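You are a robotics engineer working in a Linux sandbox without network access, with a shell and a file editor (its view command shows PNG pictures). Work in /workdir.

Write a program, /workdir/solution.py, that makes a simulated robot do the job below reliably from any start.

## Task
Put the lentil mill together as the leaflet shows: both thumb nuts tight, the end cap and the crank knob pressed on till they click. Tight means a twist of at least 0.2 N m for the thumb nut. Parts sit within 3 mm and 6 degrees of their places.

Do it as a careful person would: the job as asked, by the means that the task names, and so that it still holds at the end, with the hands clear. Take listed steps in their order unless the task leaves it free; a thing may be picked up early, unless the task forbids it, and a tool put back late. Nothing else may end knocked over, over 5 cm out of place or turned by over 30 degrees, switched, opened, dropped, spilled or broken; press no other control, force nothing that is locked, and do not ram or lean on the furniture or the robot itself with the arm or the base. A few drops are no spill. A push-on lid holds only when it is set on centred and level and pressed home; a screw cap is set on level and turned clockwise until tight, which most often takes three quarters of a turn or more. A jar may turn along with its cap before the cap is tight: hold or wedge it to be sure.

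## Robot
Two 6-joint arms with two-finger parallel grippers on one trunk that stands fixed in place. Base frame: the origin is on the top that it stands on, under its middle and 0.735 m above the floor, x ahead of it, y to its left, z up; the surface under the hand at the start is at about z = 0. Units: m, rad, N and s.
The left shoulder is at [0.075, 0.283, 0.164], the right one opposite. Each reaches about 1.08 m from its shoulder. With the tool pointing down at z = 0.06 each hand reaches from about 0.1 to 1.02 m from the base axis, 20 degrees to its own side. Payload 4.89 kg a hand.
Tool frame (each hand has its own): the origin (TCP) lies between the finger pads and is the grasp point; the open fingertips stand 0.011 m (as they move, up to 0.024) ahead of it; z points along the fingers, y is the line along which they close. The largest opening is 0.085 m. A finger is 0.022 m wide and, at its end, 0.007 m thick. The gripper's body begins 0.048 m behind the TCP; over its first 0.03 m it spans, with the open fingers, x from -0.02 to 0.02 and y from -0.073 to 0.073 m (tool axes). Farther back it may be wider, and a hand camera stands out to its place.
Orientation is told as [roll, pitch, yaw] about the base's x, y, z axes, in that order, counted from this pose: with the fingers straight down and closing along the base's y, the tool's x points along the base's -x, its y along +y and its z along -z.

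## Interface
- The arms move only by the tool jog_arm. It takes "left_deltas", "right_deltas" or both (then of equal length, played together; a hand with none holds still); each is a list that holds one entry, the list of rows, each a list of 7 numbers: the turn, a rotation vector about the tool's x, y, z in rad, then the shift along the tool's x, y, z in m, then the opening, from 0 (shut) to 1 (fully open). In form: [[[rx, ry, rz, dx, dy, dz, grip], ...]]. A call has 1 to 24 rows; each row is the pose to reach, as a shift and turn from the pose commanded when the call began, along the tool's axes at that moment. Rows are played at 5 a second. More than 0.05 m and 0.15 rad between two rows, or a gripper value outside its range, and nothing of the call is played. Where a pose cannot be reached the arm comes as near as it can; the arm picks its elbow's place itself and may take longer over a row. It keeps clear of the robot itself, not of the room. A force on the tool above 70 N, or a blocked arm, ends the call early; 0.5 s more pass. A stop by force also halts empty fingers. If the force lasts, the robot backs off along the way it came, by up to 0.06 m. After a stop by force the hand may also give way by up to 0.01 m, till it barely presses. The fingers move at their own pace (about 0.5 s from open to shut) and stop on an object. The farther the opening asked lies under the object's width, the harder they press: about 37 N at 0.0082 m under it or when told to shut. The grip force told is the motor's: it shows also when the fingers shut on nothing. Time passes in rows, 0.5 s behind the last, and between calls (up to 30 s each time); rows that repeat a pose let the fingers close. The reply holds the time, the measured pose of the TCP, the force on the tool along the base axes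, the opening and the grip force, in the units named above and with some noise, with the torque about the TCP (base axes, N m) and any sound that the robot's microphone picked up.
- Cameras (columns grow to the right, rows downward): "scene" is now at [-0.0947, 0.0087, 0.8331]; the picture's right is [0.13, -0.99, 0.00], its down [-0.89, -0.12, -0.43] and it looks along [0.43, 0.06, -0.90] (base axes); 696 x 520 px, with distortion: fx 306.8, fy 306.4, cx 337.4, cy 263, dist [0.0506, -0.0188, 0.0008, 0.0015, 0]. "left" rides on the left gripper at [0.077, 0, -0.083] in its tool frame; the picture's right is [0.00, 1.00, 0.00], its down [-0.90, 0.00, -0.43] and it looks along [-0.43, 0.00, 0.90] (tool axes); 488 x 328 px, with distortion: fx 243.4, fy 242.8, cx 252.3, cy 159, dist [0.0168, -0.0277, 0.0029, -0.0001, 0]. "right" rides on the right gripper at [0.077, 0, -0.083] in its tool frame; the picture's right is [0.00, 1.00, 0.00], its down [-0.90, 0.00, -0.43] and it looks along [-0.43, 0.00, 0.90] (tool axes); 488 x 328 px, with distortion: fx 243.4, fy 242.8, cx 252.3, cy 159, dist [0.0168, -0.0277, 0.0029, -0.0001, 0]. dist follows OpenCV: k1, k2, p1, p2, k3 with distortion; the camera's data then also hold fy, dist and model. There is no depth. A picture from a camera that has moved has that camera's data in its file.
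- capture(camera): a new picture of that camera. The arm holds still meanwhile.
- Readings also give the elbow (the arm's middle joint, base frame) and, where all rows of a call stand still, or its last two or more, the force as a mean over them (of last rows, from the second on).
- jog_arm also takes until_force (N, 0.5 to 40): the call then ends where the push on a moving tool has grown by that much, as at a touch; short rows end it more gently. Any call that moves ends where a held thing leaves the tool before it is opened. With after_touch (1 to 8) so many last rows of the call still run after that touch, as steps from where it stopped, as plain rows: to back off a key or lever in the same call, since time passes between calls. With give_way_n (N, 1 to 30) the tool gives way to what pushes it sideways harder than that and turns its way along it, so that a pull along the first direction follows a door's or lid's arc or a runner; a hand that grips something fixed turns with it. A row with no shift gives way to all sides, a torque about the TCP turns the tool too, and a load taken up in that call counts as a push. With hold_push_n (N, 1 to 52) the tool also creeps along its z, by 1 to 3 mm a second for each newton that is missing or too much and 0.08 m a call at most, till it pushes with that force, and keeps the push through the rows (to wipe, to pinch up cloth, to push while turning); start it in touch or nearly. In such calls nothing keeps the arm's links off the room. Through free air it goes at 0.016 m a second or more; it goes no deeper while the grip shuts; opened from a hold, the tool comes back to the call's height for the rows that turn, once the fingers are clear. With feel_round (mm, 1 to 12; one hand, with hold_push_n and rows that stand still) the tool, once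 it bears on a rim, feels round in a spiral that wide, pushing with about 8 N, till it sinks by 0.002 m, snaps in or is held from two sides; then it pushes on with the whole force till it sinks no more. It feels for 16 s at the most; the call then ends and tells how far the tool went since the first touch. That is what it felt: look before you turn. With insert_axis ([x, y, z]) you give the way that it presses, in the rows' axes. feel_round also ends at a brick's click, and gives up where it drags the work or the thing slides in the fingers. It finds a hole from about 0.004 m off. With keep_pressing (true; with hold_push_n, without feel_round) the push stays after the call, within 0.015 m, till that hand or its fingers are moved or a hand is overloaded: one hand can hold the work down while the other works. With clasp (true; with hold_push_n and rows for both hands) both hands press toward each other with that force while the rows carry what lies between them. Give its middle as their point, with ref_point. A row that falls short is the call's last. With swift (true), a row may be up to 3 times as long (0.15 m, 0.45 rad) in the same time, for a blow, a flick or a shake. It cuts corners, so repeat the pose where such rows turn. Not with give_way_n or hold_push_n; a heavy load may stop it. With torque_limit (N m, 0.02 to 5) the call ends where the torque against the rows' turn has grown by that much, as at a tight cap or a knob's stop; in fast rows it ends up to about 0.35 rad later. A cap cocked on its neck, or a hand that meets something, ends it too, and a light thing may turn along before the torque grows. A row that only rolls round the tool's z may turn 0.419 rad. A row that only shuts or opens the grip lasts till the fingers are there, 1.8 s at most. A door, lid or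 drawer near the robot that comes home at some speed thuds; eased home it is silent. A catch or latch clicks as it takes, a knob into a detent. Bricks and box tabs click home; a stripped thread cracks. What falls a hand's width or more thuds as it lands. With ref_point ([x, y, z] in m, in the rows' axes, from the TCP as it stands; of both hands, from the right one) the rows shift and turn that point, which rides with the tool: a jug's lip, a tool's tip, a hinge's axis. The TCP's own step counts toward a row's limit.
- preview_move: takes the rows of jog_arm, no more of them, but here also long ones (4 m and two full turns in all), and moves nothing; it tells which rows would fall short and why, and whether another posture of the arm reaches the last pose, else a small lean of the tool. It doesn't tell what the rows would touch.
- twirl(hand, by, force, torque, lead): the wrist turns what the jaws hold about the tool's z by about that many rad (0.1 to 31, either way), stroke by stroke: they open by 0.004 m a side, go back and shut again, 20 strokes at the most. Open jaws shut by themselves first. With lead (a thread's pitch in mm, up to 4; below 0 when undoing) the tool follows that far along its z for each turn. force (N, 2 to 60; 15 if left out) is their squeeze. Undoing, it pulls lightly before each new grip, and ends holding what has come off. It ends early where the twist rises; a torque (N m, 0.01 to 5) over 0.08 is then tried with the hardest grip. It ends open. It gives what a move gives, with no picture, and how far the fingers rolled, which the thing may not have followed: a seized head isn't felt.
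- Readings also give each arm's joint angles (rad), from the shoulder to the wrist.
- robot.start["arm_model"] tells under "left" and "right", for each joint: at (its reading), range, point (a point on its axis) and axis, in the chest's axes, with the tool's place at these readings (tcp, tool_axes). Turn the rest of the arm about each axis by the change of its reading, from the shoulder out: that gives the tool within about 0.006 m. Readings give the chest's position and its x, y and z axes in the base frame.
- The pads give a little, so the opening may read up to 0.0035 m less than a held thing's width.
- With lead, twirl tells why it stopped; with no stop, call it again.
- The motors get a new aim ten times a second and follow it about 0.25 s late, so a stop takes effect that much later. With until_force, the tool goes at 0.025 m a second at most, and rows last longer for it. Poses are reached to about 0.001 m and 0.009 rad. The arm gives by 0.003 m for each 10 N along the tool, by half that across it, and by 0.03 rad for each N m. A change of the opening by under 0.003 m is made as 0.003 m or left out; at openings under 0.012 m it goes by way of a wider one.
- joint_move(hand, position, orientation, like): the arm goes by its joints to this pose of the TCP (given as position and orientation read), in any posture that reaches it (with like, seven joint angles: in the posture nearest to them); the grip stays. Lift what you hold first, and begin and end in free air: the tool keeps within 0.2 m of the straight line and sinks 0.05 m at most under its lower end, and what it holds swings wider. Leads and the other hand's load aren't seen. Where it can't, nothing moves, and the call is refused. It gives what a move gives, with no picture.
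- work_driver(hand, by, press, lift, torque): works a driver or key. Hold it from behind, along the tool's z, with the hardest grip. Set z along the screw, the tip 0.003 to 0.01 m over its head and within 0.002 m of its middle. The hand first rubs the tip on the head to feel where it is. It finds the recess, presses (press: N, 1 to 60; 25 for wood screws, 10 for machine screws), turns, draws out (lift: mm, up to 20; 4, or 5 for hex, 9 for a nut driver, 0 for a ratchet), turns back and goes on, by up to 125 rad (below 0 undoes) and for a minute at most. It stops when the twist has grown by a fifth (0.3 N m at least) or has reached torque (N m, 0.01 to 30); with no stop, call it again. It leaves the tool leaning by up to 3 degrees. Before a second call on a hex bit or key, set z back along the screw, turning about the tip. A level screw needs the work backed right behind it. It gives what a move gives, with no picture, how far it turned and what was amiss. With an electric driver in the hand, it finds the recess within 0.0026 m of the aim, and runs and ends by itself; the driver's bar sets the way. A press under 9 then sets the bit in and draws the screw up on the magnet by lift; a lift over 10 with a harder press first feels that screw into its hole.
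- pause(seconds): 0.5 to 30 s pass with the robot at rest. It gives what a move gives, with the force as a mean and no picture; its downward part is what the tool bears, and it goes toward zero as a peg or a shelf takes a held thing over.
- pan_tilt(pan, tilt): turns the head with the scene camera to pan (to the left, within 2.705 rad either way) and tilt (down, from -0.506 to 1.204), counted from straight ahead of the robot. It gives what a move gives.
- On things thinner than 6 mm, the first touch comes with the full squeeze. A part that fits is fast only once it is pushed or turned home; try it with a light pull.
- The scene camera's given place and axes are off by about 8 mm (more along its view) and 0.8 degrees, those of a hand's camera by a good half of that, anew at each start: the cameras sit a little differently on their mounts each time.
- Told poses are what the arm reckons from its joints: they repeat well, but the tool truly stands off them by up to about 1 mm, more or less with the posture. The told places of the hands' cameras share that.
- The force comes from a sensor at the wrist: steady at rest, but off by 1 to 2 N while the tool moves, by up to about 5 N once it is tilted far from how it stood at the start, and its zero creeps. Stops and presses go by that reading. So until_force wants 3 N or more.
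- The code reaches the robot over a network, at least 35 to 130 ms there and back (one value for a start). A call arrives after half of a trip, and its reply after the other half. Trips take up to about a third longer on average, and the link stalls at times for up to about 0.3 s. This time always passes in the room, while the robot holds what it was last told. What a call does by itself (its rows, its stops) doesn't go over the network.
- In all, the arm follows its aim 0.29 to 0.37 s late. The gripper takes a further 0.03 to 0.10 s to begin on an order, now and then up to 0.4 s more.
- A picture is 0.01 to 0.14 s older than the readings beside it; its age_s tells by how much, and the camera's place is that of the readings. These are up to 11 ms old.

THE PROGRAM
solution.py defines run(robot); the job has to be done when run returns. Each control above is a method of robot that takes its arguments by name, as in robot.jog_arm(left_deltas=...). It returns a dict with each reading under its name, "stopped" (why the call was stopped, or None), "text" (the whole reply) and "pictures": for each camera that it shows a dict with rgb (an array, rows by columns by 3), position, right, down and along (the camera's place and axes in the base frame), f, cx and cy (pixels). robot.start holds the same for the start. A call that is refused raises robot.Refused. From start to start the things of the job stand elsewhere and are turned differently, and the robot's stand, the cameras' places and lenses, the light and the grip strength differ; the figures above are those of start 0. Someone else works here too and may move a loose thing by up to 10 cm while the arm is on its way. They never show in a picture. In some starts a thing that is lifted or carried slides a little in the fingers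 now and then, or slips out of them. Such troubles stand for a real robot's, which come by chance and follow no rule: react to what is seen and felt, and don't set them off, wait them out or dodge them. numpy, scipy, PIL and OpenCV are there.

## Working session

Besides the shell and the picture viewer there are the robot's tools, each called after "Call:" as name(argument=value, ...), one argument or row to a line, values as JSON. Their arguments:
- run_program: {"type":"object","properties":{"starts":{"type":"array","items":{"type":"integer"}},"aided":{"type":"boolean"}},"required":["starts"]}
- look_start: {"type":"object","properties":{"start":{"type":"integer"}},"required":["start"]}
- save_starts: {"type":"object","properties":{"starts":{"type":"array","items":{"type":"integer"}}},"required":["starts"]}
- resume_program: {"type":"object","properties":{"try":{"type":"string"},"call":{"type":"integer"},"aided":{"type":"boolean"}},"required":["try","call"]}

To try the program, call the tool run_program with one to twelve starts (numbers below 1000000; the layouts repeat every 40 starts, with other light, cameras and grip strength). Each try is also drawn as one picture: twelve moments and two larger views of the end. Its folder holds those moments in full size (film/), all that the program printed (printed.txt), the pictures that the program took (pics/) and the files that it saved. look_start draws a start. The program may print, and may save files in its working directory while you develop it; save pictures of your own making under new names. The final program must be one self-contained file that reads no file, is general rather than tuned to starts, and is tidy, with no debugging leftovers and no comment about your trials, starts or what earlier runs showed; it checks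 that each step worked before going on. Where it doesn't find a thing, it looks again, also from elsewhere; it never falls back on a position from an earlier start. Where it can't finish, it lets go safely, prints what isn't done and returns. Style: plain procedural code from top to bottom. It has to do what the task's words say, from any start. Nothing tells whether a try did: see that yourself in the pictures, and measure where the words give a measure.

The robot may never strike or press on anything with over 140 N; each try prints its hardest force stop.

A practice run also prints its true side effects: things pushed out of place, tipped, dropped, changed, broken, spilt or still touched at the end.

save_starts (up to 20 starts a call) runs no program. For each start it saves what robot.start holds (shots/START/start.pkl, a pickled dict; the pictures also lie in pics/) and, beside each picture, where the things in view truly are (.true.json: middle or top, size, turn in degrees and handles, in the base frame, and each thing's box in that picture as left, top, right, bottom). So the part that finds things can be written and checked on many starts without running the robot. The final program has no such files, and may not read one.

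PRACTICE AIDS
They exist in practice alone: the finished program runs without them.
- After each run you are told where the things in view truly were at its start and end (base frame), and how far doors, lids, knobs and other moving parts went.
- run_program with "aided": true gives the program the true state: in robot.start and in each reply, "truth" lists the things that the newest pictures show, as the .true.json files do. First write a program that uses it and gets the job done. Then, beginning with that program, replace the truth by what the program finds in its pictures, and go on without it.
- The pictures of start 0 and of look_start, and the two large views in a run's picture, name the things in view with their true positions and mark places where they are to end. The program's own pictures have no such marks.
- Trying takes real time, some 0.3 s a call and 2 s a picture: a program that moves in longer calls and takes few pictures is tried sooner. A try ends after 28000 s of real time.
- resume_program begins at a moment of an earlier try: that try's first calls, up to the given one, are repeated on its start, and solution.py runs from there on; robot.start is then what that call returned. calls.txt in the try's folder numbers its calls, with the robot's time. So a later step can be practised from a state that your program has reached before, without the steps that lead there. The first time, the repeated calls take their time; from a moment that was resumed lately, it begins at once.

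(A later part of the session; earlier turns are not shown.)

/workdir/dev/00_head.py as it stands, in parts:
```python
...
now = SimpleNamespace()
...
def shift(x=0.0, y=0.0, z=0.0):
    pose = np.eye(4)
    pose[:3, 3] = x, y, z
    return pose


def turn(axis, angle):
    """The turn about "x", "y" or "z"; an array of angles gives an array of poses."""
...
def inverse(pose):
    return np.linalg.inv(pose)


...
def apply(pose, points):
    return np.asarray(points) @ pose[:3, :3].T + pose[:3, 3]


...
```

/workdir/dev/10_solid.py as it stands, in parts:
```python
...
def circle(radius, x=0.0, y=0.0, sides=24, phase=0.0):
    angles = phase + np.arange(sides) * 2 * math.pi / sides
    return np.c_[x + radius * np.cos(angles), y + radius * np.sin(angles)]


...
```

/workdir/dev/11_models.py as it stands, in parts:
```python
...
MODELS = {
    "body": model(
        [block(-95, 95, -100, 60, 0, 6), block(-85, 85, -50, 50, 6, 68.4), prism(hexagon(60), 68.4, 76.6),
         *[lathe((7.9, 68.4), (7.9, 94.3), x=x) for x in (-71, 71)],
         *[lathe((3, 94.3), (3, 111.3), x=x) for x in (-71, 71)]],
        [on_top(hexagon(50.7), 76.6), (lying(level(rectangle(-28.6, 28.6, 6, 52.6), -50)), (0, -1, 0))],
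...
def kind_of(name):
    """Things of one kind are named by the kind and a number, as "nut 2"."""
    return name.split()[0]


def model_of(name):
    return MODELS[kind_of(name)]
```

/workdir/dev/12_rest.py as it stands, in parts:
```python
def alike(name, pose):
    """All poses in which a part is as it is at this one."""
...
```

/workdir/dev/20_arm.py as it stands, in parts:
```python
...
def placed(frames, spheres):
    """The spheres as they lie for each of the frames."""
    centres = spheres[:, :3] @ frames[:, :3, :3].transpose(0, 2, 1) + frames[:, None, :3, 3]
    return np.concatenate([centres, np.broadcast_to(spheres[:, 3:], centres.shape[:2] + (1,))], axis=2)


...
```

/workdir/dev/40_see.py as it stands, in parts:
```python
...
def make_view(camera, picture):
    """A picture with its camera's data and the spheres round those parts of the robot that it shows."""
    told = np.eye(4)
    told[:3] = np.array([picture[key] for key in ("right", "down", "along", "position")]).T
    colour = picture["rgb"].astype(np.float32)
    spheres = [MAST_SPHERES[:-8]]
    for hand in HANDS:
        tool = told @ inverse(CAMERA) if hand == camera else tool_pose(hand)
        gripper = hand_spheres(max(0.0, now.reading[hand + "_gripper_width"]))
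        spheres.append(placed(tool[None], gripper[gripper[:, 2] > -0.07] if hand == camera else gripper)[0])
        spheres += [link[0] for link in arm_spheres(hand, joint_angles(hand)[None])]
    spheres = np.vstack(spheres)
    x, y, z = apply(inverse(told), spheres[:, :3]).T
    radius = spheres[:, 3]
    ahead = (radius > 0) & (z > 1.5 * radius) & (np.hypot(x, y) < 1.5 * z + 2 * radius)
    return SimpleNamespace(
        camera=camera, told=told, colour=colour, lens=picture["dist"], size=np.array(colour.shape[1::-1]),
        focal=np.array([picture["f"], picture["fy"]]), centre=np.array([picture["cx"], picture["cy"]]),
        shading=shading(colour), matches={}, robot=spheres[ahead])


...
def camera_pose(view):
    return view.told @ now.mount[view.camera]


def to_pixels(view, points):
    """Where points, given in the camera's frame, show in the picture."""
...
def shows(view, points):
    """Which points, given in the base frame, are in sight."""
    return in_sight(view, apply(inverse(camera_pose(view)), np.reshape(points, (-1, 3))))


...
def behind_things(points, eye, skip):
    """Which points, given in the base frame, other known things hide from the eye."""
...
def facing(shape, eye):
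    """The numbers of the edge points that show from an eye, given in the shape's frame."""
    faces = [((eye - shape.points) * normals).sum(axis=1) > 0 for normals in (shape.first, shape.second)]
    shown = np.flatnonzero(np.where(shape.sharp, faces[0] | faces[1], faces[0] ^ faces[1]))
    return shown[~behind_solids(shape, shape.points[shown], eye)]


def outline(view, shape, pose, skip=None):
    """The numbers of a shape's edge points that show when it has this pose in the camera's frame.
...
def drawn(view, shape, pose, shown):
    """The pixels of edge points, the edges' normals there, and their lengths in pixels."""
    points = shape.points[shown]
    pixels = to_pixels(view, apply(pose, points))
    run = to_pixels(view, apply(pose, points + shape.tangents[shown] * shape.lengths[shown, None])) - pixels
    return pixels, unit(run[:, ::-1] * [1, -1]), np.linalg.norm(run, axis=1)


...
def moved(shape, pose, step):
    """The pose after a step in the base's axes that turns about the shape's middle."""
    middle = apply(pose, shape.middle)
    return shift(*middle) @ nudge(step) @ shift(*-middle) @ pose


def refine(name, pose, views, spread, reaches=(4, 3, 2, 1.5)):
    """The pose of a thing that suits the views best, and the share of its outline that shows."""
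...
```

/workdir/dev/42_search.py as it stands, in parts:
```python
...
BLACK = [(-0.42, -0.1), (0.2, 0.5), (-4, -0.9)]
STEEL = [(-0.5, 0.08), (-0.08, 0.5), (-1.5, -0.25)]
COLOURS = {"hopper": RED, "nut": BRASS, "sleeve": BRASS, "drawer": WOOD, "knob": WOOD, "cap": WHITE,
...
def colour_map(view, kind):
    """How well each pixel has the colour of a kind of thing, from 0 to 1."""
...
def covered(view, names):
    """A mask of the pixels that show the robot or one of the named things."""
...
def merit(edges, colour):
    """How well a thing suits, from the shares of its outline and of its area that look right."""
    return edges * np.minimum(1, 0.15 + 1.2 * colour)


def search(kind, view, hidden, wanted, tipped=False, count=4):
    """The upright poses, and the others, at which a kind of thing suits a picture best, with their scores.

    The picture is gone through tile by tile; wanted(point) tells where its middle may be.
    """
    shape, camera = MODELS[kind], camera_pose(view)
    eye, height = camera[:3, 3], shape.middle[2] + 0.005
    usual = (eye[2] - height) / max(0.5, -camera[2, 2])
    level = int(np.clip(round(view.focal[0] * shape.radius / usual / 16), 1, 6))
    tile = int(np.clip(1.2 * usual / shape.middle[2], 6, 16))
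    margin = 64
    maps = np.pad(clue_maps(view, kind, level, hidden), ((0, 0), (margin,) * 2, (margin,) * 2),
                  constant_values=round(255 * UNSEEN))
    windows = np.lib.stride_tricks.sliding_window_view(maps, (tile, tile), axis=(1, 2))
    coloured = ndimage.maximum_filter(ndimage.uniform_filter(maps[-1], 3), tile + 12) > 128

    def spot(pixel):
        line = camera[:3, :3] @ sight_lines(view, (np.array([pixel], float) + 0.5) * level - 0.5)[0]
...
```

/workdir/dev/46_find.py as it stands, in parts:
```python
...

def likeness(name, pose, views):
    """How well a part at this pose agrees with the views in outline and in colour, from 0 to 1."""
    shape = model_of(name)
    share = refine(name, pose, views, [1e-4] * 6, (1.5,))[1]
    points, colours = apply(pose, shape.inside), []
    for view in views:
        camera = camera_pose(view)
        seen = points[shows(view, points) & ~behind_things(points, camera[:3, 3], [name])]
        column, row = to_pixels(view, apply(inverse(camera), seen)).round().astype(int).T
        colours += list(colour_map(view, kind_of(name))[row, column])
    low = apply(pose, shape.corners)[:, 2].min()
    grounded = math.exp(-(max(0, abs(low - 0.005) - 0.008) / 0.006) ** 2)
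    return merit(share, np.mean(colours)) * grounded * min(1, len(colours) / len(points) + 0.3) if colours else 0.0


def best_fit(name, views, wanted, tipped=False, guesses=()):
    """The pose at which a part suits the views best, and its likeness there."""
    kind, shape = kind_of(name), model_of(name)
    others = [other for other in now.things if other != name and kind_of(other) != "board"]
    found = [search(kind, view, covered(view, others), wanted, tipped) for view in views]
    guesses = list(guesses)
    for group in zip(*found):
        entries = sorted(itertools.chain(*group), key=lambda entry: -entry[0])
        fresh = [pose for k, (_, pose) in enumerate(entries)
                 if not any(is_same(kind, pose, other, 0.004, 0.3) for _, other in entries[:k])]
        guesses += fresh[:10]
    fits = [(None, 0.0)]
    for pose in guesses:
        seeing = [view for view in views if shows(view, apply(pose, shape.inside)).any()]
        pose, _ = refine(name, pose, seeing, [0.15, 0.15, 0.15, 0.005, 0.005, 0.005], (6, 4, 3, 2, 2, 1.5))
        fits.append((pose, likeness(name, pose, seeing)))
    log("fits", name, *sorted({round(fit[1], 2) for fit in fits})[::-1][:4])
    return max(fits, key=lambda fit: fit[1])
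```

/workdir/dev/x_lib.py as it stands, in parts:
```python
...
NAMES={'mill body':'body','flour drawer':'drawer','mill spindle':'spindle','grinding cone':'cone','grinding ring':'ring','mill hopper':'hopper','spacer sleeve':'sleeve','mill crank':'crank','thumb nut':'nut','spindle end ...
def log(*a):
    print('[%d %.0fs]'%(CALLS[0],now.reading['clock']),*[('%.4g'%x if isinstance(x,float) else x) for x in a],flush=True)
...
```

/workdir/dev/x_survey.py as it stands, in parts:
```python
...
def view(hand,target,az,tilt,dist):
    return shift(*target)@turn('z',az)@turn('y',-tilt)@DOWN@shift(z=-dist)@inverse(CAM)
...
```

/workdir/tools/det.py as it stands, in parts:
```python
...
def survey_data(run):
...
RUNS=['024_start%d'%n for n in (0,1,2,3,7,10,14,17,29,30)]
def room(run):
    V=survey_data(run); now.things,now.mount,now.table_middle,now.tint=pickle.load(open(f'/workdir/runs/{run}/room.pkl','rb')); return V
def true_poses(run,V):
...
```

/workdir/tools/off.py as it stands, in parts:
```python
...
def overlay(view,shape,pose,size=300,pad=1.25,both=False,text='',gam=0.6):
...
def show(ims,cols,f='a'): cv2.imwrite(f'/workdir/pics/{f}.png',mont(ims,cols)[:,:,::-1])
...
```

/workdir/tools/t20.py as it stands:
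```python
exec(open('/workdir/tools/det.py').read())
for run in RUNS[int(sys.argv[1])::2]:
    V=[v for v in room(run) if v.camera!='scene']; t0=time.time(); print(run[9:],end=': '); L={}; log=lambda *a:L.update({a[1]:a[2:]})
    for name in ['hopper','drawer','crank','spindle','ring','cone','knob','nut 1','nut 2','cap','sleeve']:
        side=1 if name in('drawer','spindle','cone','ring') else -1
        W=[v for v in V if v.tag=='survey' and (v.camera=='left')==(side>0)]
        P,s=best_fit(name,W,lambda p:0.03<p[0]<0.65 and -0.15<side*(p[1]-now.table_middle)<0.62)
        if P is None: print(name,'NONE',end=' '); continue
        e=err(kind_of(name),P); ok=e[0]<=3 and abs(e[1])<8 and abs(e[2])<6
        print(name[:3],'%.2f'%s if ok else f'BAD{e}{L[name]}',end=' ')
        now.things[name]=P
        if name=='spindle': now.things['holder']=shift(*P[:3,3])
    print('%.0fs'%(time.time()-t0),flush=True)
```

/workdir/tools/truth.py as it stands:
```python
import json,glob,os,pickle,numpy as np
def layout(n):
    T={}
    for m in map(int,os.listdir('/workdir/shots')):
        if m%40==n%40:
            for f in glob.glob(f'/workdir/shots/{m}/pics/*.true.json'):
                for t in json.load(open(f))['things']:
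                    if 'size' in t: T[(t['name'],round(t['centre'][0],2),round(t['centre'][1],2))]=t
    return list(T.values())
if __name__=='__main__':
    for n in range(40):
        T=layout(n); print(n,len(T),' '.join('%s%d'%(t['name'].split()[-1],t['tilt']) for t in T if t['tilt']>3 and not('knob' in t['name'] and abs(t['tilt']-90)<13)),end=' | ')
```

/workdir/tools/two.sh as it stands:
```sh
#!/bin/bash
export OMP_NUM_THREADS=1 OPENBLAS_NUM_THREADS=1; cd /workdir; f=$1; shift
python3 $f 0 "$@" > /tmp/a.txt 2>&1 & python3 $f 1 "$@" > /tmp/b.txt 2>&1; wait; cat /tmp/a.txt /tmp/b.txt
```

View /workdir/pics/a.png

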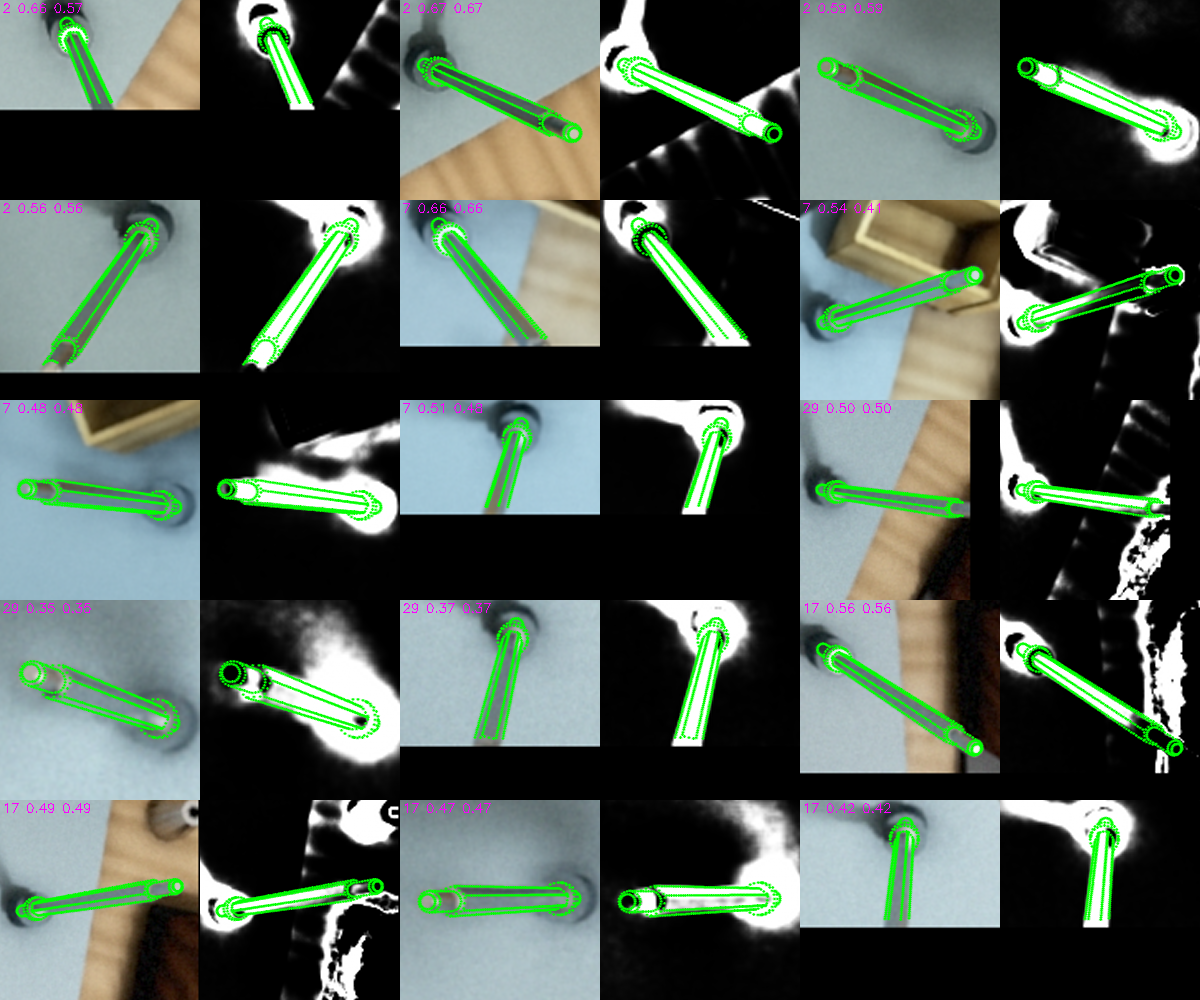

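```bash
cd /workdir && python3 - <<'EOF'
p='dev/42_search.py'; s=open(p).read()
s=s.replace("    level = int(np.clip(round(view.focal[0] * shape.radius / usual / 16), 1, 6))\n",
"    grain = min(shape.radius / 16, np.ptp(shape.corners, axis=0).min() / 9)\n    level = int(np.clip(round(view.focal[0] * grain / usual), 1, 6))\n")
open(p,'w').write(s)
p='dev/46_find.py'; s=open(p).read()
s=s.replace('''def likeness(''','''# How readily a part lies other than upright, where that is more than for the rest.
TOPPLES = {"knob": 1.0, "sleeve": 0.9, "nut": 0.9, "cap": 0.9}


def likeness(''')
s=s.replace('''    grounded = math.exp(-(max(0, abs(low - 0.005) - 0.008) / 0.006) ** 2)
    return merit(share, np.mean(colours)) * grounded *''','''    likely = math.exp(-(max(0, abs(low - 0.005) - 0.008) / 0.006) ** 2)
    if alike(name, pose)[:, 2, 2].max() < 0.7:
        likely *= TOPPLES.get(kind_of(name), 0.7)
    return merit(share, np.mean(colours)) * likely *''')
old=s[s.index("    fits = [(None, 0.0)]\n"):]
new='''    fits = [fit_from(name, pose, views) for pose in guesses]
    log("fits", name, *sorted({round(fit[1], 2) for fit in fits})[::-1][:4])
    return polished(name, *max(fits, key=lambda fit: fit[1]), views) if fits else (None, 0.0)


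'''
s=s.replace(old,new)
s=s.replace('''def best_fit(''','''def fit_from(name, pose, views, reaches=(6, 4, 3, 2, 2, 1.5)):
    """Refines a guess at the pose of a loose part and gives it with its likeness."""
    views = [view for view in views if shows(view, apply(pose, model_of(name).inside)).any()]
    pose, _ = refine(name, pose, views, [0.15, 0.15, 0.15, 0.005, 0.005, 0.003], reaches)
    return pose, likeness(name, pose, views)


def polished(name, pose, score, views):
    """Tries whether a part suits the views better when it is tilted, turned, raised or upended."""
    shape = model_of(name)
    for _ in range(3):
        trials = [moved(shape, pose, [0.25 * math.cos(way), 0.25 * math.sin(way), 0, 0, 0, 0]) for way in range(6)]
        trials += [pose @ shift(z=2 * shape.middle[2]) @ turn("x", math.pi)] * (not shape.reversible)
        trials += list(pose @ turn("z", np.radians([15, 30, 45]))) * (shape.symmetry == 6)
        eye = camera_pose(views[-1])[:3, 3] - apply(pose, shape.middle)
        trials += [shift(*eye * (floor - apply(pose, shape.corners)[:, 2].min()) / eye[2]) @ pose for floor in (0, 0.01)]
        better = max((fit_from(name, trial, views, (4, 3, 2, 1.5)) for trial in trials), key=lambda fit: fit[1])
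        gain = better[1] - score
        if gain > 0:
            pose, score = better
        if gain < 0.02:
            break
    return pose, score


def best_fit(''')
open(p,'w').write(s)
EOF
sed -i 's/ok=e\[0\]<=3 and abs(e\[1\])<8 and abs(e\[2\])<6/ok=e[0]<=5 and abs(e[1])<11 and (abs(e[2])<6 or name in("cone","spindle"))/; s/BAD{e}{L\[name\]}/BAD{e}{s:.2f}{L[name][:2]}/' tools/t20.py; tools/two.sh tools/t20.py
```

```text
0: hop 0.76 dra 0.50 cra 0.66 spi 0.55 rin 0.67 con BAD(271, 63, -22)0.55(0.53, 0.51) kno 0.69 nut 0.60 nut BAD(4, 13, 0)0.64(0.58, 0.55) cap 0.63 sle 0.50 53s
2: hop 0.70 dra 0.70 cra 0.69 spi BAD(6, 0, 3)0.52(0.52, 0.4) rin 0.72 con 0.71 kno 0.64 nut BAD(11, 1, 0)0.73(0.73, 0.6) nut 0.60 cap 0.72 sle BAD(6, 1, 0)0.78(0.78, 0.39) 40s
7: hop 0.76 dra 0.59 cra 0.70 spi BAD(8, 1, 5)0.43(0.43, 0.32) rin 0.61 con 0.58 kno 0.68 nut BAD(3, 11, 0)0.68(0.67, 0.66) nut 0.52 cap 0.71 sle 0.90 42s
14: hop 0.71 dra 0.70 cra 0.67 spi 0.51 rin 0.66 con 0.61 kno BAD(6, 5, 0)0.49(0.49, 0.41) nut 0.63 nut 0.60 cap 0.55 sle 0.51 39s
29: hop 0.72 dra 0.64 cra 0.64 spi BAD(193, 90, 29)0.42(0.28, 0.27) rin 0.56 con BAD(574, 57, -18)0.59(0.57, 0.34) kno 0.64 nut BAD(11, 1, 0)0.71(0.71, 0.6) nut 0.60 cap 0.57 sle 0.58 38s
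1: hop 0.72 dra 0.81 cra 0.65 spi 0.55 rin 0.64 con 0.67 kno 0.79 nut 0.63 nut 0.54 cap 0.65 sle 0.75 50s
3: hop 0.67 dra 0.73 cra 0.68 spi 0.56 rin BAD(6, 4, -1)0.34(0.34, 0.29) con 0.59 kno 0.58 nut 0.78 nut 0.75 cap 0.63 sle BAD(6, 49, 0)0.52(0.48, 0.47) 40s
10: hop 0.69 dra 0.74 cra 0.67 spi 0.49 rin 0.69 con 0.71 kno 0.59 nut 0.72 nut 0.57 cap 0.65 sle 0.75 42s
17: hop 0.67 dra 0.69 cra 0.72 spi 0.50 rin 0.67 con 0.68 kno 0.59 nut 0.70 nut BAD(5, 13, 0)0.68(0.61, 0.39) cap 0.59 sle 0.76 40s
30: hop 0.65 dra 0.75 cra 0.57 spi BAD(8, 0, 5)0.45(0.45, 0.44) rin 0.68 con BAD(7, 10, -26)0.76(0.75, 0.69) kno 0.56 nut 0.68 nut 0.57 cap 0.57 sle 0.69 36s
```

```bash
cd /workdir && cat > /tmp/q.py <<'EOF'
import sys; sys.path.insert(0,'/workdir/tools')
from truth import *
for n in range(40):
    T=layout(n); s=[t for t in T if 'mill spindle'==t['name']]; b=[t for t in T if 'board' in t['name'] and t['size'][2]>0.02]
    if s and b:
        d=np.array(s[0]['centre'])-b[0]['centre']; a=np.radians(b[0]['yaw']); print(n,np.round([1000*(d[0]*np.cos(a)+d[1]*np.sin(a)),1000*(-d[0]*np.sin(a)+d[1]*np.cos(a))]).astype(int),int(b[0]['yaw']),int((s[0]['yaw']-b[0]['yaw'])%60),s[0]['tilt'],end='; ')
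EOF
python3 /tmp/q.py; cat > tools/t22.py <<'EOF'
exec(open('/workdir/tools/det.py').read())
ims=[]; log=lambda *a:0
for n,name in (('0','cone'),('29','cone'),('3','ring'),('3','sleeve')):
    run='024_start'+n; V=room(run); T=true_poses(run,V); P=T[name]; now.things.update(T); now.things['holder']=shift(*T['spindle'][:3,3])
    side=1 if name in('drawer','spindle','cone','ring') else -1
    W=[v for v in V if v.tag=='survey' and (v.camera=='left')==(side>0)]
    Q,s=best_fit(name,W,lambda p:0.03<p[0]<0.65 and -0.15<side*(p[1]-now.table_middle)<0.62)
    for X in (P,Q):
      for v in [v for v in W if shows(v,apply(X,model_of(name).inside)).mean()>0.5][:3]:
        a=overlay(v,model_of(name),X,150,1.6,text='%s %s %.2f %.2f'%(n,'true' if X is P else 'got',refine(name,X,[v],[1e-4]*6,(1.5,))[1],likeness(name,X,[v])),gam=0.8)
        ims.append(np.hstack([a,overlay(v,model_of(name),X,150,1.6,gam=.8)*0+overlay(SimpleNamespace(**{**vars(v),'robot':np.array([[*v.told[:3,3],1.]])}),model_of(name),X,150,1.6,gam=.8)]))
show(ims,4)
EOF
python3 tools/t22.py
```

```text
0 [80  0] -88 0 0; 1 [80  0] -87 0 0; 2 [80  0] -91 0 0; 4 [80  1] -89 0 0; 5 [80  0] -89 0 0; 8 [80  1] -94 0 0; 9 [80  0] -80 0 0; 10 [80  0] -77 0 0; 14 [79  1] -101 0 0; 15 [80  0] -91 0 0; 17 [80  0] -85 0 0; 18 [80  0] -92 0 0; 19 [80  0] -87 0 0; 20 [80  0] -90 0 0; 21 [80  0] -89 0 0; 23 [80  1] -84 0 0; 24 [80  0] -98 0 0; 25 [81  1] -97 0 0; 26 [80  0] -91 0 0; 27 [80  1] -92 0 0; 28 [80  0] -84 0 0; 32 [80  1] -97 0 0; 33 [80 -1] -86 0 0; 34 [80  0] -85 0 0; 35 [80 -1] -81 0 0; 37 [80 -1] -91 0 0; 39 [81  0] -83 0 0; 
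```

View /workdir/pics/a.png

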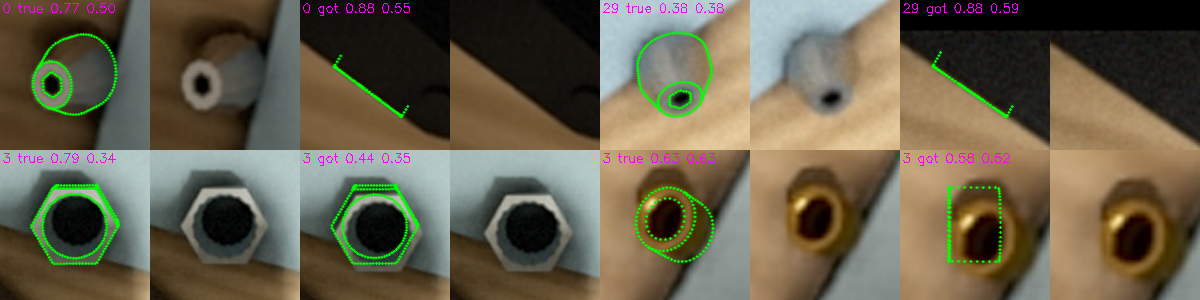

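```bash
cd /workdir && grep -h -E "\] (load|mill|grip|pregrasp|grasp)" runs/01[1-5]_start20/printed.txt runs/022_start20/printed.txt | sed 's/^\[[^]]*\] //; s/  */ /g' | awk '!s[$0]++' | cut -c1-110 | grep -E "^(load|grasp)" | head -44
```

```text
grasp 1.67 0 -6 [-0. 13. 7.]
load drawer 0.7449 [ 4.05 0.72 -3.88 -0.34 0.42 -0.55] [3.54 1.3 1.17 0.04 0.09 0.05]
load drawer 0.6882 [ 2.44 4.13 -1.99 0.2 0.15 -0.74] [3.78 1.45 1.15 0.04 0.09 0.05]
grasp 1.26 0 0 [ 0. 0. 92.5]
load spindle 0.5888 [ 5.15 4.91 -0.35 -0.52 0.06 0.01] [ 2.51 9.17 25.11 1.24 0.12 1.57]
load spindle 0.5671 [ 2.53 -7.28 1.39 -1.24 0.25 0.27] [ 2.64 9.95 24.72 1.44 0.13 1.78]
grasp 4.326 30 6 [-5.7 0. 6.83]
load cone 0.5321 [-1.47 5.34 -4.71 0.66 -0.04 -0.76] [ 9.09 13.59 21.86 0.5 0.12 0.69]
load cone 0.6666 [ 0.86 7.6 1.56 0.74 0.25 -1.24] [ 9.01 11.9 21.1 0.49 0.11 0.64]
grasp 1.58 30 6 [-0. -7.2 17.54]
load ring 0.7158 [-3.56 9.93 6. 0.71 0.06 -0.53] [ 8.89 28.34 9.08 0.3 0.08 0.45]
load ring 0.7107 [ -0.99 -12.22 5.39 0.72 -0. -0.12] [ 8.79 31.04 9.06 0.29 0.08 0.45]
load ring 0.7268 [-1.82 -8.69 8.9 0.59 0.09 -0.6 ] [ 8.83 34.6 8.76 0.33 0.09 0.52]
grasp 1.265 0 0 [-0. 0. 27.]
load hopper 0.6216 [-1.04 -3.93 2.18 0.02 0.31 0.07] [1.59 1.97 1.61 0.08 0.06 0.1 ]
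load hopper 0.6308 [ 0.55 0.15 3.85 -0.41 0.19 -0.03] [1.5 2. 1.68 0.08 0.05 0.1 ]
grasp 1.611 0 0 [0. 0. 6.5]
load nut 1 0.6481 [ 1.53 -0.29 -0.57 0.07 0.53 -0.45] [ 8.69 12.35 29.23 0.56 0.15 0.65]
load nut 1 0.5212 [ 0.9 10.91 0.46 -0.98 0.38 0.38] [ 8.97 17.58 29.29 0.65 0.16 0.7 ]
grasp 1.611 0 0 [ 0. -0. 13.5]
load nut 2 0.5453 [ 1.37 -9.03 0.09 0.98 0.07 -0.85] [ 8.08 14.39 29.34 0.57 0.12 0.75]
load nut 2 0.5301 [ 0.87 5.32 -0.14 1.12 0.13 -1.2 ] [ 8.68 13.49 29.43 0.64 0.14 0.84]
grasp 2.494 0 -6 [-6. 0. 3.5]
load sleeve 0.8332 [ 0.14 -38.46 11.34 0.54 0.53 -1.89] [ 9.34 21.62 27.93 0.66 0.21 0.86]
load sleeve 0.4175 [ 0.28 12.21 11.04 0.14 0.5 -1.29] [ 9.91 41.95 28.44 0.94 0.27 1.22]
grasp 1.986 0 0 [-0. 0. 2.]
load crank 0.4869 [ 3.88 -17.58 -5.73 -0.07 0.34 -0.35] [7.8 6.82 2.78 0.09 0.15 0.25]
load crank 0.3928 [ 5.04 -6.81 -0.83 0.42 -0.02 -0.73] [8.01 8.44 3.1 0.15 0.16 0.25]
grasp 1.826 15 0 [ 0.62 -0.17 5.59]
load cap 0.5493 [ 0.8 5.2 3.04 0.57 0.34 -0.65] [ 9.67 20.94 29.24 0.94 0.16 1.21]
load cap 0.6163 [ 0.27 16.54 1.36 1.08 0.21 -1.91] [ 9.15 18.58 28.4 0.91 0.14 1.2 ]
grasp 2.023 75 0 [-3.73 -1. 27.96]
load knob 0.3909 [-0.35 22.74 -1.93 0.4 0.3 -0.82] [9.93 9.1 8.56 0.82 0.13 0.94]
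load knob 0.5469 [-0.15 14.21 -1.72 0.48 0.21 0.17] [9.92 8.67 9.2 0.53 0.13 0.65]
grasp 1.846 15 0 [ 0.62 -0.17 5.59]
load cap 0.4548 [ 0.96 9.95 3.79 -0.65 0.45 -0.33] [ 9.77 22.6 29.42 1.08 0.17 1.38]
load cap 0.5808 [ 0.71 5.56 2.49 0.38 0.24 -2.56] [ 9.01 19.03 28.11 0.97 0.14 1.28]
```

```bash
cd /workdir && python3 - <<'EOF'
p='dev/46_find.py'; s=open(p).read()
old=s[s.index('    points, colours = apply(pose, shape.inside), []'):s.index('def fit_from')]
new='''    points, colours, shown = apply(pose, shape.inside), [], 0.0
    for view in views:
        camera = camera_pose(view)
        seen = points[shows(view, points) & ~behind_things(points, camera[:3, 3], [name])]
        column, row = to_pixels(view, apply(inverse(camera), seen)).round().astype(int).T
        colours += list(colour_map(view, kind_of(name))[row, column])
        local = inverse(camera) @ pose
        shown += len(outline(view, shape, local, [name])) / len(facing(shape, inverse(local)[:3, 3]))
    low = apply(pose, shape.corners)[:, 2].min()
    likely = math.exp(-(max(0, abs(low - 0.005) - 0.008) / 0.006) ** 2) * min(1, shown / 0.7) ** 2
    if alike(name, pose)[:, 2, 2].max() < 0.7:
        likely *= TOPPLES.get(kind_of(name), 0.7)
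    return merit(share, np.mean(colours)) * likely if colours else 0.0


'''
s=s.replace(old,new)
s=s.replace("    likely = math.exp(-(max(0, abs(low - 0.005) - 0.008) / 0.006) ** 2)","    likely = math.exp(-(max(0, abs(low - 0.005) - 0.006) / 0.008) ** 2)")
open(p,'w').write(s)
p='dev/42_search.py'; s=open(p).read()
s=s.replace("(-1.5, -0.25)]","(-4, -0.25)]")
open(p,'w').write(s)
p='tools/t20.py'; s=open(p).read()
s=s.replace("<0.62)\n","<0.62,guesses=[now.things['board 1']@shift(x,0,.01) for x in(-.08,.08)]*(name=='spindle'))\n")
open(p,'w').write(s)
EOF
tools/two.sh tools/t20.py
```

```text
0: hop 0.76 dra 0.50 cra 0.66 spi 0.55 rin 0.71 con BAD(264, 63, -11)0.59(0.59, 0.58) kno 0.69 nut 0.60 nut BAD(4, 13, 0)0.64(0.58, 0.55) cap 0.63 sle 0.50 54s
2: hop 0.70 dra 0.70 cra 0.69 spi 0.60 rin 0.73 con 0.71 kno 0.64 nut BAD(11, 1, 0)0.73(0.73, 0.6) nut 0.60 cap 0.72 sle BAD(6, 1, 0)0.78(0.78, 0.39) 46s
7: hop 0.76 dra 0.59 cra 0.70 spi 0.53 rin 0.61 con BAD(437, 84, 23)0.60(0.58, 0.57) kno 0.68 nut BAD(3, 11, 0)0.68(0.67, 0.66) nut 0.52 cap 0.71 sle 0.90 41s
14: hop 0.71 dra 0.70 cra 0.67 spi 0.51 rin 0.66 con 0.61 kno BAD(6, 5, 0)0.49(0.49, 0.41) nut 0.63 nut 0.60 cap 0.55 sle 0.51 41s
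29: hop 0.72 dra 0.64 cra 0.64 spi 0.44 rin 0.62 con BAD(574, 57, -18)0.62(0.6, 0.34) kno 0.64 nut BAD(11, 1, 0)0.71(0.71, 0.6) nut 0.60 cap 0.57 sle 0.58 40s
1: hop 0.72 dra 0.81 cra 0.65 spi 0.56 rin 0.71 con 0.68 kno 0.79 nut 0.63 nut 0.54 cap 0.65 sle 0.75 49s
3: hop 0.67 dra 0.73 cra 0.68 spi 0.56 rin 0.90 con BAD(542, 82, -2)0.61(0.58, 0.57) kno 0.58 nut 0.78 nut 0.75 cap 0.63 sle BAD(6, 49, 0)0.52(0.48, 0.47) 42s
10: hop 0.69 dra 0.74 cra 0.67 spi 0.49 rin 0.69 con 0.72 kno 0.59 nut 0.72 nut BAD(7, 3, 0)0.67(0.67, 0.56) cap 0.65 sle 0.75 42s
17: hop 0.67 dra 0.69 cra 0.72 spi 0.50 rin 0.71 con 0.68 kno 0.59 nut 0.70 nut BAD(5, 13, 0)0.68(0.61, 0.39) cap 0.59 sle 0.76 41s
30: hop 0.65 dra 0.75 cra 0.57 spi 0.57 rin 0.77 con BAD(13, 8, 4)0.79(0.77, 0.38) kno 0.56 nut 0.68 nut 0.57 cap 0.57 sle 0.69 43s
```

```bash
cd /workdir && cat > tools/t22.py <<'EOF'
exec(open('/workdir/tools/det.py').read())
ims=[]; log=lambda *a:0
for n,name in (('0','cone'),('29','cone')):
    run='024_start'+n; V=room(run); T=true_poses(run,V); P=T[name]; now.things.update(T); now.things['holder']=shift(*T['spindle'][:3,3])
    W=[v for v in V if v.tag=='survey' and v.camera=='left']
    Q,s=best_fit(name,W,lambda p:0.03<p[0]<0.65 and -0.15<(p[1]-now.table_middle)<0.62); print(Q[:3,3],s)
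    for v in W:
        L=inverse(camera_pose(v))@Q; sh=facing(MODELS[name],inverse(L)[:3,3]); o=outline(v,MODELS[name],L,[name]); print(len(sh),len(o),shows(v,apply(Q,MODELS[name].inside)).mean())
        if len(o):
            im=v.colour.astype('u1').copy(); im[covered(v,[])]//=np.array([1,2,2],'u1'); im[covered(v,[]),0]|=64
            for p in to_pixels(v,apply(L,MODELS[name].points[sh])): cv2.circle(im,(int(p[0]),int(p[1])),0,(0,255,0),-1)
            ims.append(im)
show(ims,2)
EOF
python3 tools/t22.py
```

```text
[0.54 0.59 0.03] 0.5900755686549971
152 105 0.5625
151 0 0.0
153 0 0.0
140 0 0.0
[0.56 0.61 0.02] 0.6166051846582391
150 105 0.65625
154 0 0.0
153 0 0.0
140 0 0.0
```

View /workdir/pics/a.png

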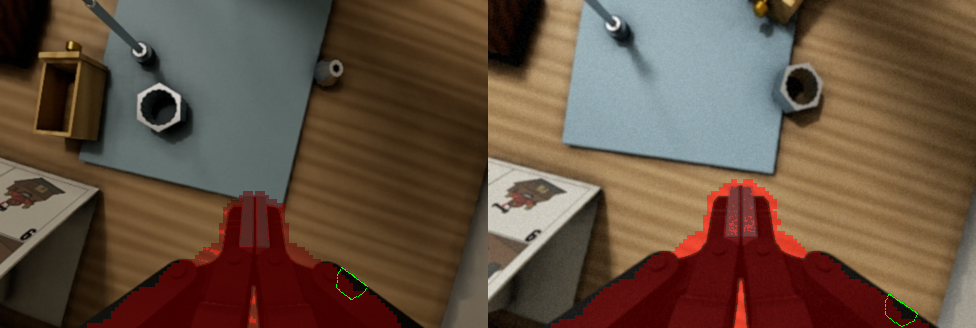

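```bash
cd /workdir && python3 - <<'EOF'
p='dev/40_see.py'; s=open(p).read()
s=s.replace('''        spheres.append(placed(tool[None], gripper''','''        gripper[gripper[:, 3] == 0.012, 3] += 0.004
        spheres.append(placed(tool[None], gripper''')
open(p,'w').write(s)
p='dev/46_find.py'; s=open(p).read()
s=s.replace('''        shown += len(outline(view, shape, local, [name])) / len(facing(shape, inverse(local)[:3, 3]))
''','''        part, whole = (drawn(view, shape, local, numbers)[2].sum()
                       for numbers in (outline(view, shape, local, [name]), facing(shape, inverse(local)[:3, 3])))
        shown += part / (whole + 1e-9)
''')
open(p,'w').write(s)
EOF
python3 tools/t22.py | grep '^\['; tools/two.sh tools/t20.py | grep -o -E "^[0-9]+:|[a-z]+ BAD\([^)]*\)[0-9.]*|con [0-9.]+" | tr '\n' ' '
```

```text
[0.3  0.49 0.01] 0.5430630095922935
[0.17 0.21 0.01] 0.3855468797852474
0: con 0.54 nut BAD(4, 13, 0)0.64 2: con 0.71 nut BAD(11, 1, 0)0.73 sle BAD(6, 1, 0)0.78 7: con 0.58 nut BAD(3, 11, 0)0.68 14: con 0.61 kno BAD(6, 5, 0)0.49 29: con BAD(4, -13, -20)0.39 nut BAD(11, 1, 0)0.71 1: con 0.68 3: con 0.59 sle BAD(6, 49, 0)0.52 10: con 0.72 nut BAD(7, 3, 0)0.67 17: con 0.68 nut BAD(5, 13, 0)0.68 30: con BAD(13, 8, 4)0.79 
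```

```bash
cd /workdir; grep -v "^   <" runs/022_start20/printed.txt | sed 's/  */ /g' | cut -c1-150 | sed -n '7,42p'; cat > /tmp/q.py <<'EOF'
exec(open('/workdir/tools/det.py').read())
for run in RUNS:
    survey_data(run); c={}
    for t in TR.values(): c[NAMES[t['name']]]=c.get(NAMES[t['name']],0)+1
    print(run,{k:v for k,v in c.items() if v!=1+(k in('nut','board'))},end=' ')
EOF
python3 /tmp/q.py
```

```text
[237 653s] pregrasp knob 0.4875 [-9.01 0.39 20.7 0.83 0.27 0.28]
[238 655s] err [ 1.97 -2.87 -1.01 -0.24 0.24 -0.68]
[240 658s] grip 0.027 27.7 [ 1.97 -2.87 -1.01 -0.24 -0.01 -0.24]
[241 660s] err [ 0. 0. 0. 0.38 -0.02 -0.21]
[242 660s] load knob 0.3909 [-0.35 22.74 -1.93 0.4 0.3 -0.82] [9.93 9.1 8.56 0.82 0.13 0.94]
[244 667s] err [ 3.5 2.5 -4.49 0.09 0.18 -0.04]
[245 667s] mill 0.7976 [-0.02 0.02 0.35 -0.61 -0. -0.16]
[245 667s] load knob 0.5469 [-0.15 14.21 -1.72 0.48 0.21 0.17] [9.92 8.67 9.2 0.53 0.13 0.65]
[246 667s] crank 0.545 [ -9.41 70.3 -14.34 -0.35 0.1 0.12] [ 75.93 -0.81 165.81]
[247 669s] err [ 3.2 2.1 0.94 -0.35 -0.29 0.15]
[247 669s] at [-2.22 1.58 2.85 -0.02 -0.43 17.66] F [-1.1 -2.1 2.6] [0.32, -0.34, -0.15]
[248 674s] at [-2.1 2.74 2.86 0.43 -0.95 -2.04] F [-1.3 -2.8 4. ] [0.27, -0.28, -0.07]
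[248 674s] checkpoint knob_on
[249 676s] None at [-1.28 3.14 2.96 -0.3 -0.42 -3.26] F [-1.2 -4.6 6.7] [0.32, -0.28, -0.09]
[250 677s] None at [-0.54 5.67 2.05 -0.48 -0.9 -4.38] F [-1.1 -5.6 8.6] [0.31, -0.24, -0.04]
[251 678s] None at [-1.07 7.79 4.97 -0.91 -1.2 -5.72] F [-1. -6.9 9.1] [0.27, -0.15, -0.06]
[252 679s] None at [-2.19 9.52 5.84 -1.17 -1.61 -7.35] F [-1.3 -8.4 11. ] [0.23, -0.21, 0.04]
[253 680s] None at [-2.29 11.65 4.84 -1.48 -1.8 -8.7 ] F [-1.2 -9. 12.2] [0.18, -0.15, -0.01]
[254 681s] None at [ -1.66 13.13 5.91 -2.07 -2.29 -10.33] F [-1.2 -9.1 13.4] [0.2, -0.1, 0.02]
[255 682s] None at [ -1.74 15.38 6.9 -2.55 -2.42 -11.97] F [-1.6 -9.8 15. ] [0.2, -0.06, 0.07]
[256 684s] None at [ -0.68 15.98 8.01 -1.92 -3.12 -13.84] F [ -1.7 -11. 16.2] [0.19, -0.01, -0.01]
[257 685s] None at [ -0.58 18.16 6.04 -1.75 -3.28 -15.6 ] F [ -1.6 -11.1 16.7] [0.18, 0.03, -0.03]
[258 686s] None at [ -0.58 18.16 6.04 -1.91 -2.86 -17.62] F [ -0.8 -10. 16.9] [0.16, 0.04, 0.08]
[259 687s] None at [ -1.2 16.61 3.97 -1.96 -2.67 -19.36] F [-1.8 -7.4 17.5] [0.15, 0.0, 0.04]
[260 688s] None at [ -1.2 16.61 3.97 -1.8 -2.66 -20.77] F [-1.3 -7.8 19.5] [0.16, -0.04, 0.0]
[261 689s] snap at [ 2.5 15.14 4.39 -1.41 -2.44 -22.64] F [-1.4 -7.2 20.1] [0.46, 0.13, 0.14]
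[262 690s] eased at [ -1.32 7.72 5.94 -1.27 -1.81 -20.1 ] F [-1.6 -5.7 7.4] [0.25, -0.17, -0.04]
[264 694s] err [ 0.09 -4.03 -0.27 -0.46 0.76 -0.41]
[266 694s] [([0.357, -0.06, 0.171], 44.0, 8)] [([0.35, -0.021, 0.16], -79.0, 8)]
[266 694s] checkpoint knob
[268 702s] err [-4.06 -1.51 7.32 2.2 -0.58 0.66]
[269 702s] inspect cap 0.5348 [-0.03 0.02 -7.25 -0.3 -0.01 0.03]
[269 702s] grasp 1.846 15 0 [ 0.62 -0.17 5.59]
[270 706s] err [ 0.03 -1.77 -0.01 1.79 -0.67 0.52]
[271 706s] pregrasp cap 0.5275 [ 0.01 -0. -3.1 0.04 -0.03 0.02]
[272 708s] err [ 0.82 -1.77 -3.01 0.88 -0.65 0.38]
024_start0 {} 024_start1 {} 024_start2 {} 024_start3 {} 024_start7 {} 024_start10 {} 024_start14 {} 024_start17 {} 024_start29 {} 024_start30 {} 
```

```bash
cd /workdir && grep -v "^   <" runs/022_start20/printed.txt | sed 's/  */ /g' | cut -c1-190 | tail -14; ls runs/022_start20 runs/022_start20/film | head -40; for r in 016 017 018 019 020 021; do echo $r; grep -v "^   <" runs/${r}_start20/printed.txt | grep -E "snap|\[\(" | sed 's/  */ /g' | cut -c1-190; done
```

```text
[276 713s] load cap 0.4548 [ 0.96 9.95 3.79 -0.65 0.45 -0.33] [ 9.77 22.6 29.42 1.08 0.17 1.38]
[278 720s] err [-6.21 0.65 0.61 -0.48 -1.45 -0.86]
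[279 720s] mill 0.7642 [-0.33 -0.15 -0.64 0.91 -0.03 0.31]
[279 720s] load cap 0.5808 [ 0.71 5.56 2.49 0.38 0.24 -2.56] [ 9.01 19.03 28.11 0.97 0.14 1.28]
[280 722s] err [-3.66 0.31 -0.94 -0.08 0.25 -0.64]
[280 722s] at [-3.73 0.68 -0.04 -0.32 -0.29 16.59] F [-0.2 -0.6 0.9] [0.1, -0.07, 0.0]
[281 727s] stop at [-3.73 0.68 -0.04 -0.3 -0.13 2.3 ] F [-0.7 -1.1 1.9] [0.07, -0.11, 0.02]
[282 728s] None at [ 1.45 1.36 -0.74 -0.36 0.11 2.08] F [-1.4 -1.8 6.1] [0.12, -0.01, -0.01]
[283 729s] None at [ 1.97 3.29 -0.74 -0.64 -0.1 1.77] F [-1.8 -1.6 10.6] [0.06, -0.02, 0.02]
[284 730s] snap at [-2.28 2.37 -2.77 -0.22 -0.15 1.18] F [-3.8 -0.3 14.4] [0.04, 0.15, -0.02]
[285 731s] eased at [ 1.97 3.29 -0.74 -0.06 -0.15 1.27] F [-2. -0.6 1.7] [0.08, 0.04, -0.01]
[287 734s] err [-0. -0. -0. -0.56 -0.72 0.23]
[290 734s] [([0.343, 0.016, 0.173], -115.0, 0)] [([0.35, -0.021, 0.159], -79.0, 4)] [([0.357, -0.059, 0.173], 44.0, 4)]
[291 738s] err [ 0. -2. 3. 0.6 -0.1 -1.2]
runs/022_start20:
calls.txt
cp_knob.pkl
cp_knob_on.pkl
film
film.png
pics
printed.txt
shots.pks
solution.py

runs/022_start20/film:
00_639s.png
01_639s.png
02_674s.png
03_674s.png
04_674s.png
05_674s.png
06_711s.png
07_711s.png
08_711s.png
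09_711s.png
10_738s.png
11_738s.png
016
[248 677s] snap at [ 2. -4.2 0.3 0.14 0.24 0.76] F [-0.1 0.5 8.7] [0.06, -0.03, 0.01]
[253 681s] [([0.343, 0.015, 0.173], -131.0, 0)] [([0.345, -0.022, 0.159], -87.0, 4)]
[269 706s] crank 0.4615 [ 1.22 9.85 22.13 -0.69 -0.7 -0.56] [([0.345, -0.022, 0.159], -87.0, 4)]
[285 727s] [([0.348, -0.058, 0.182], 35.0, 10)] [([0.345, -0.022, 0.159], -87.0, 4)]
017
[293 744s] [('grinding ring', [0.343, 0.015, 0.081], -147.0, 0), ('mill hopper', [0.343, 0.016, 0.116], -86.0, 0), ('spacer sleeve', [0.342, 0.016, 0.144], -131.0, 0), ('mill crank', [0.345,
018
[295 737s] [([0.35, -0.061, 0.174], 36.0, 4)] [([0.346, -0.021, 0.159], -85.0, 4)]
019
[310 764s] snap, pop [-1.07 -1.44 11.32] [ 2.1 -8.1 20.1]
[313 766s] [([0.351, -0.061, 0.172], 36.0, 5)] [([0.347, -0.022, 0.159], -84.0, 5)]
020
021
```

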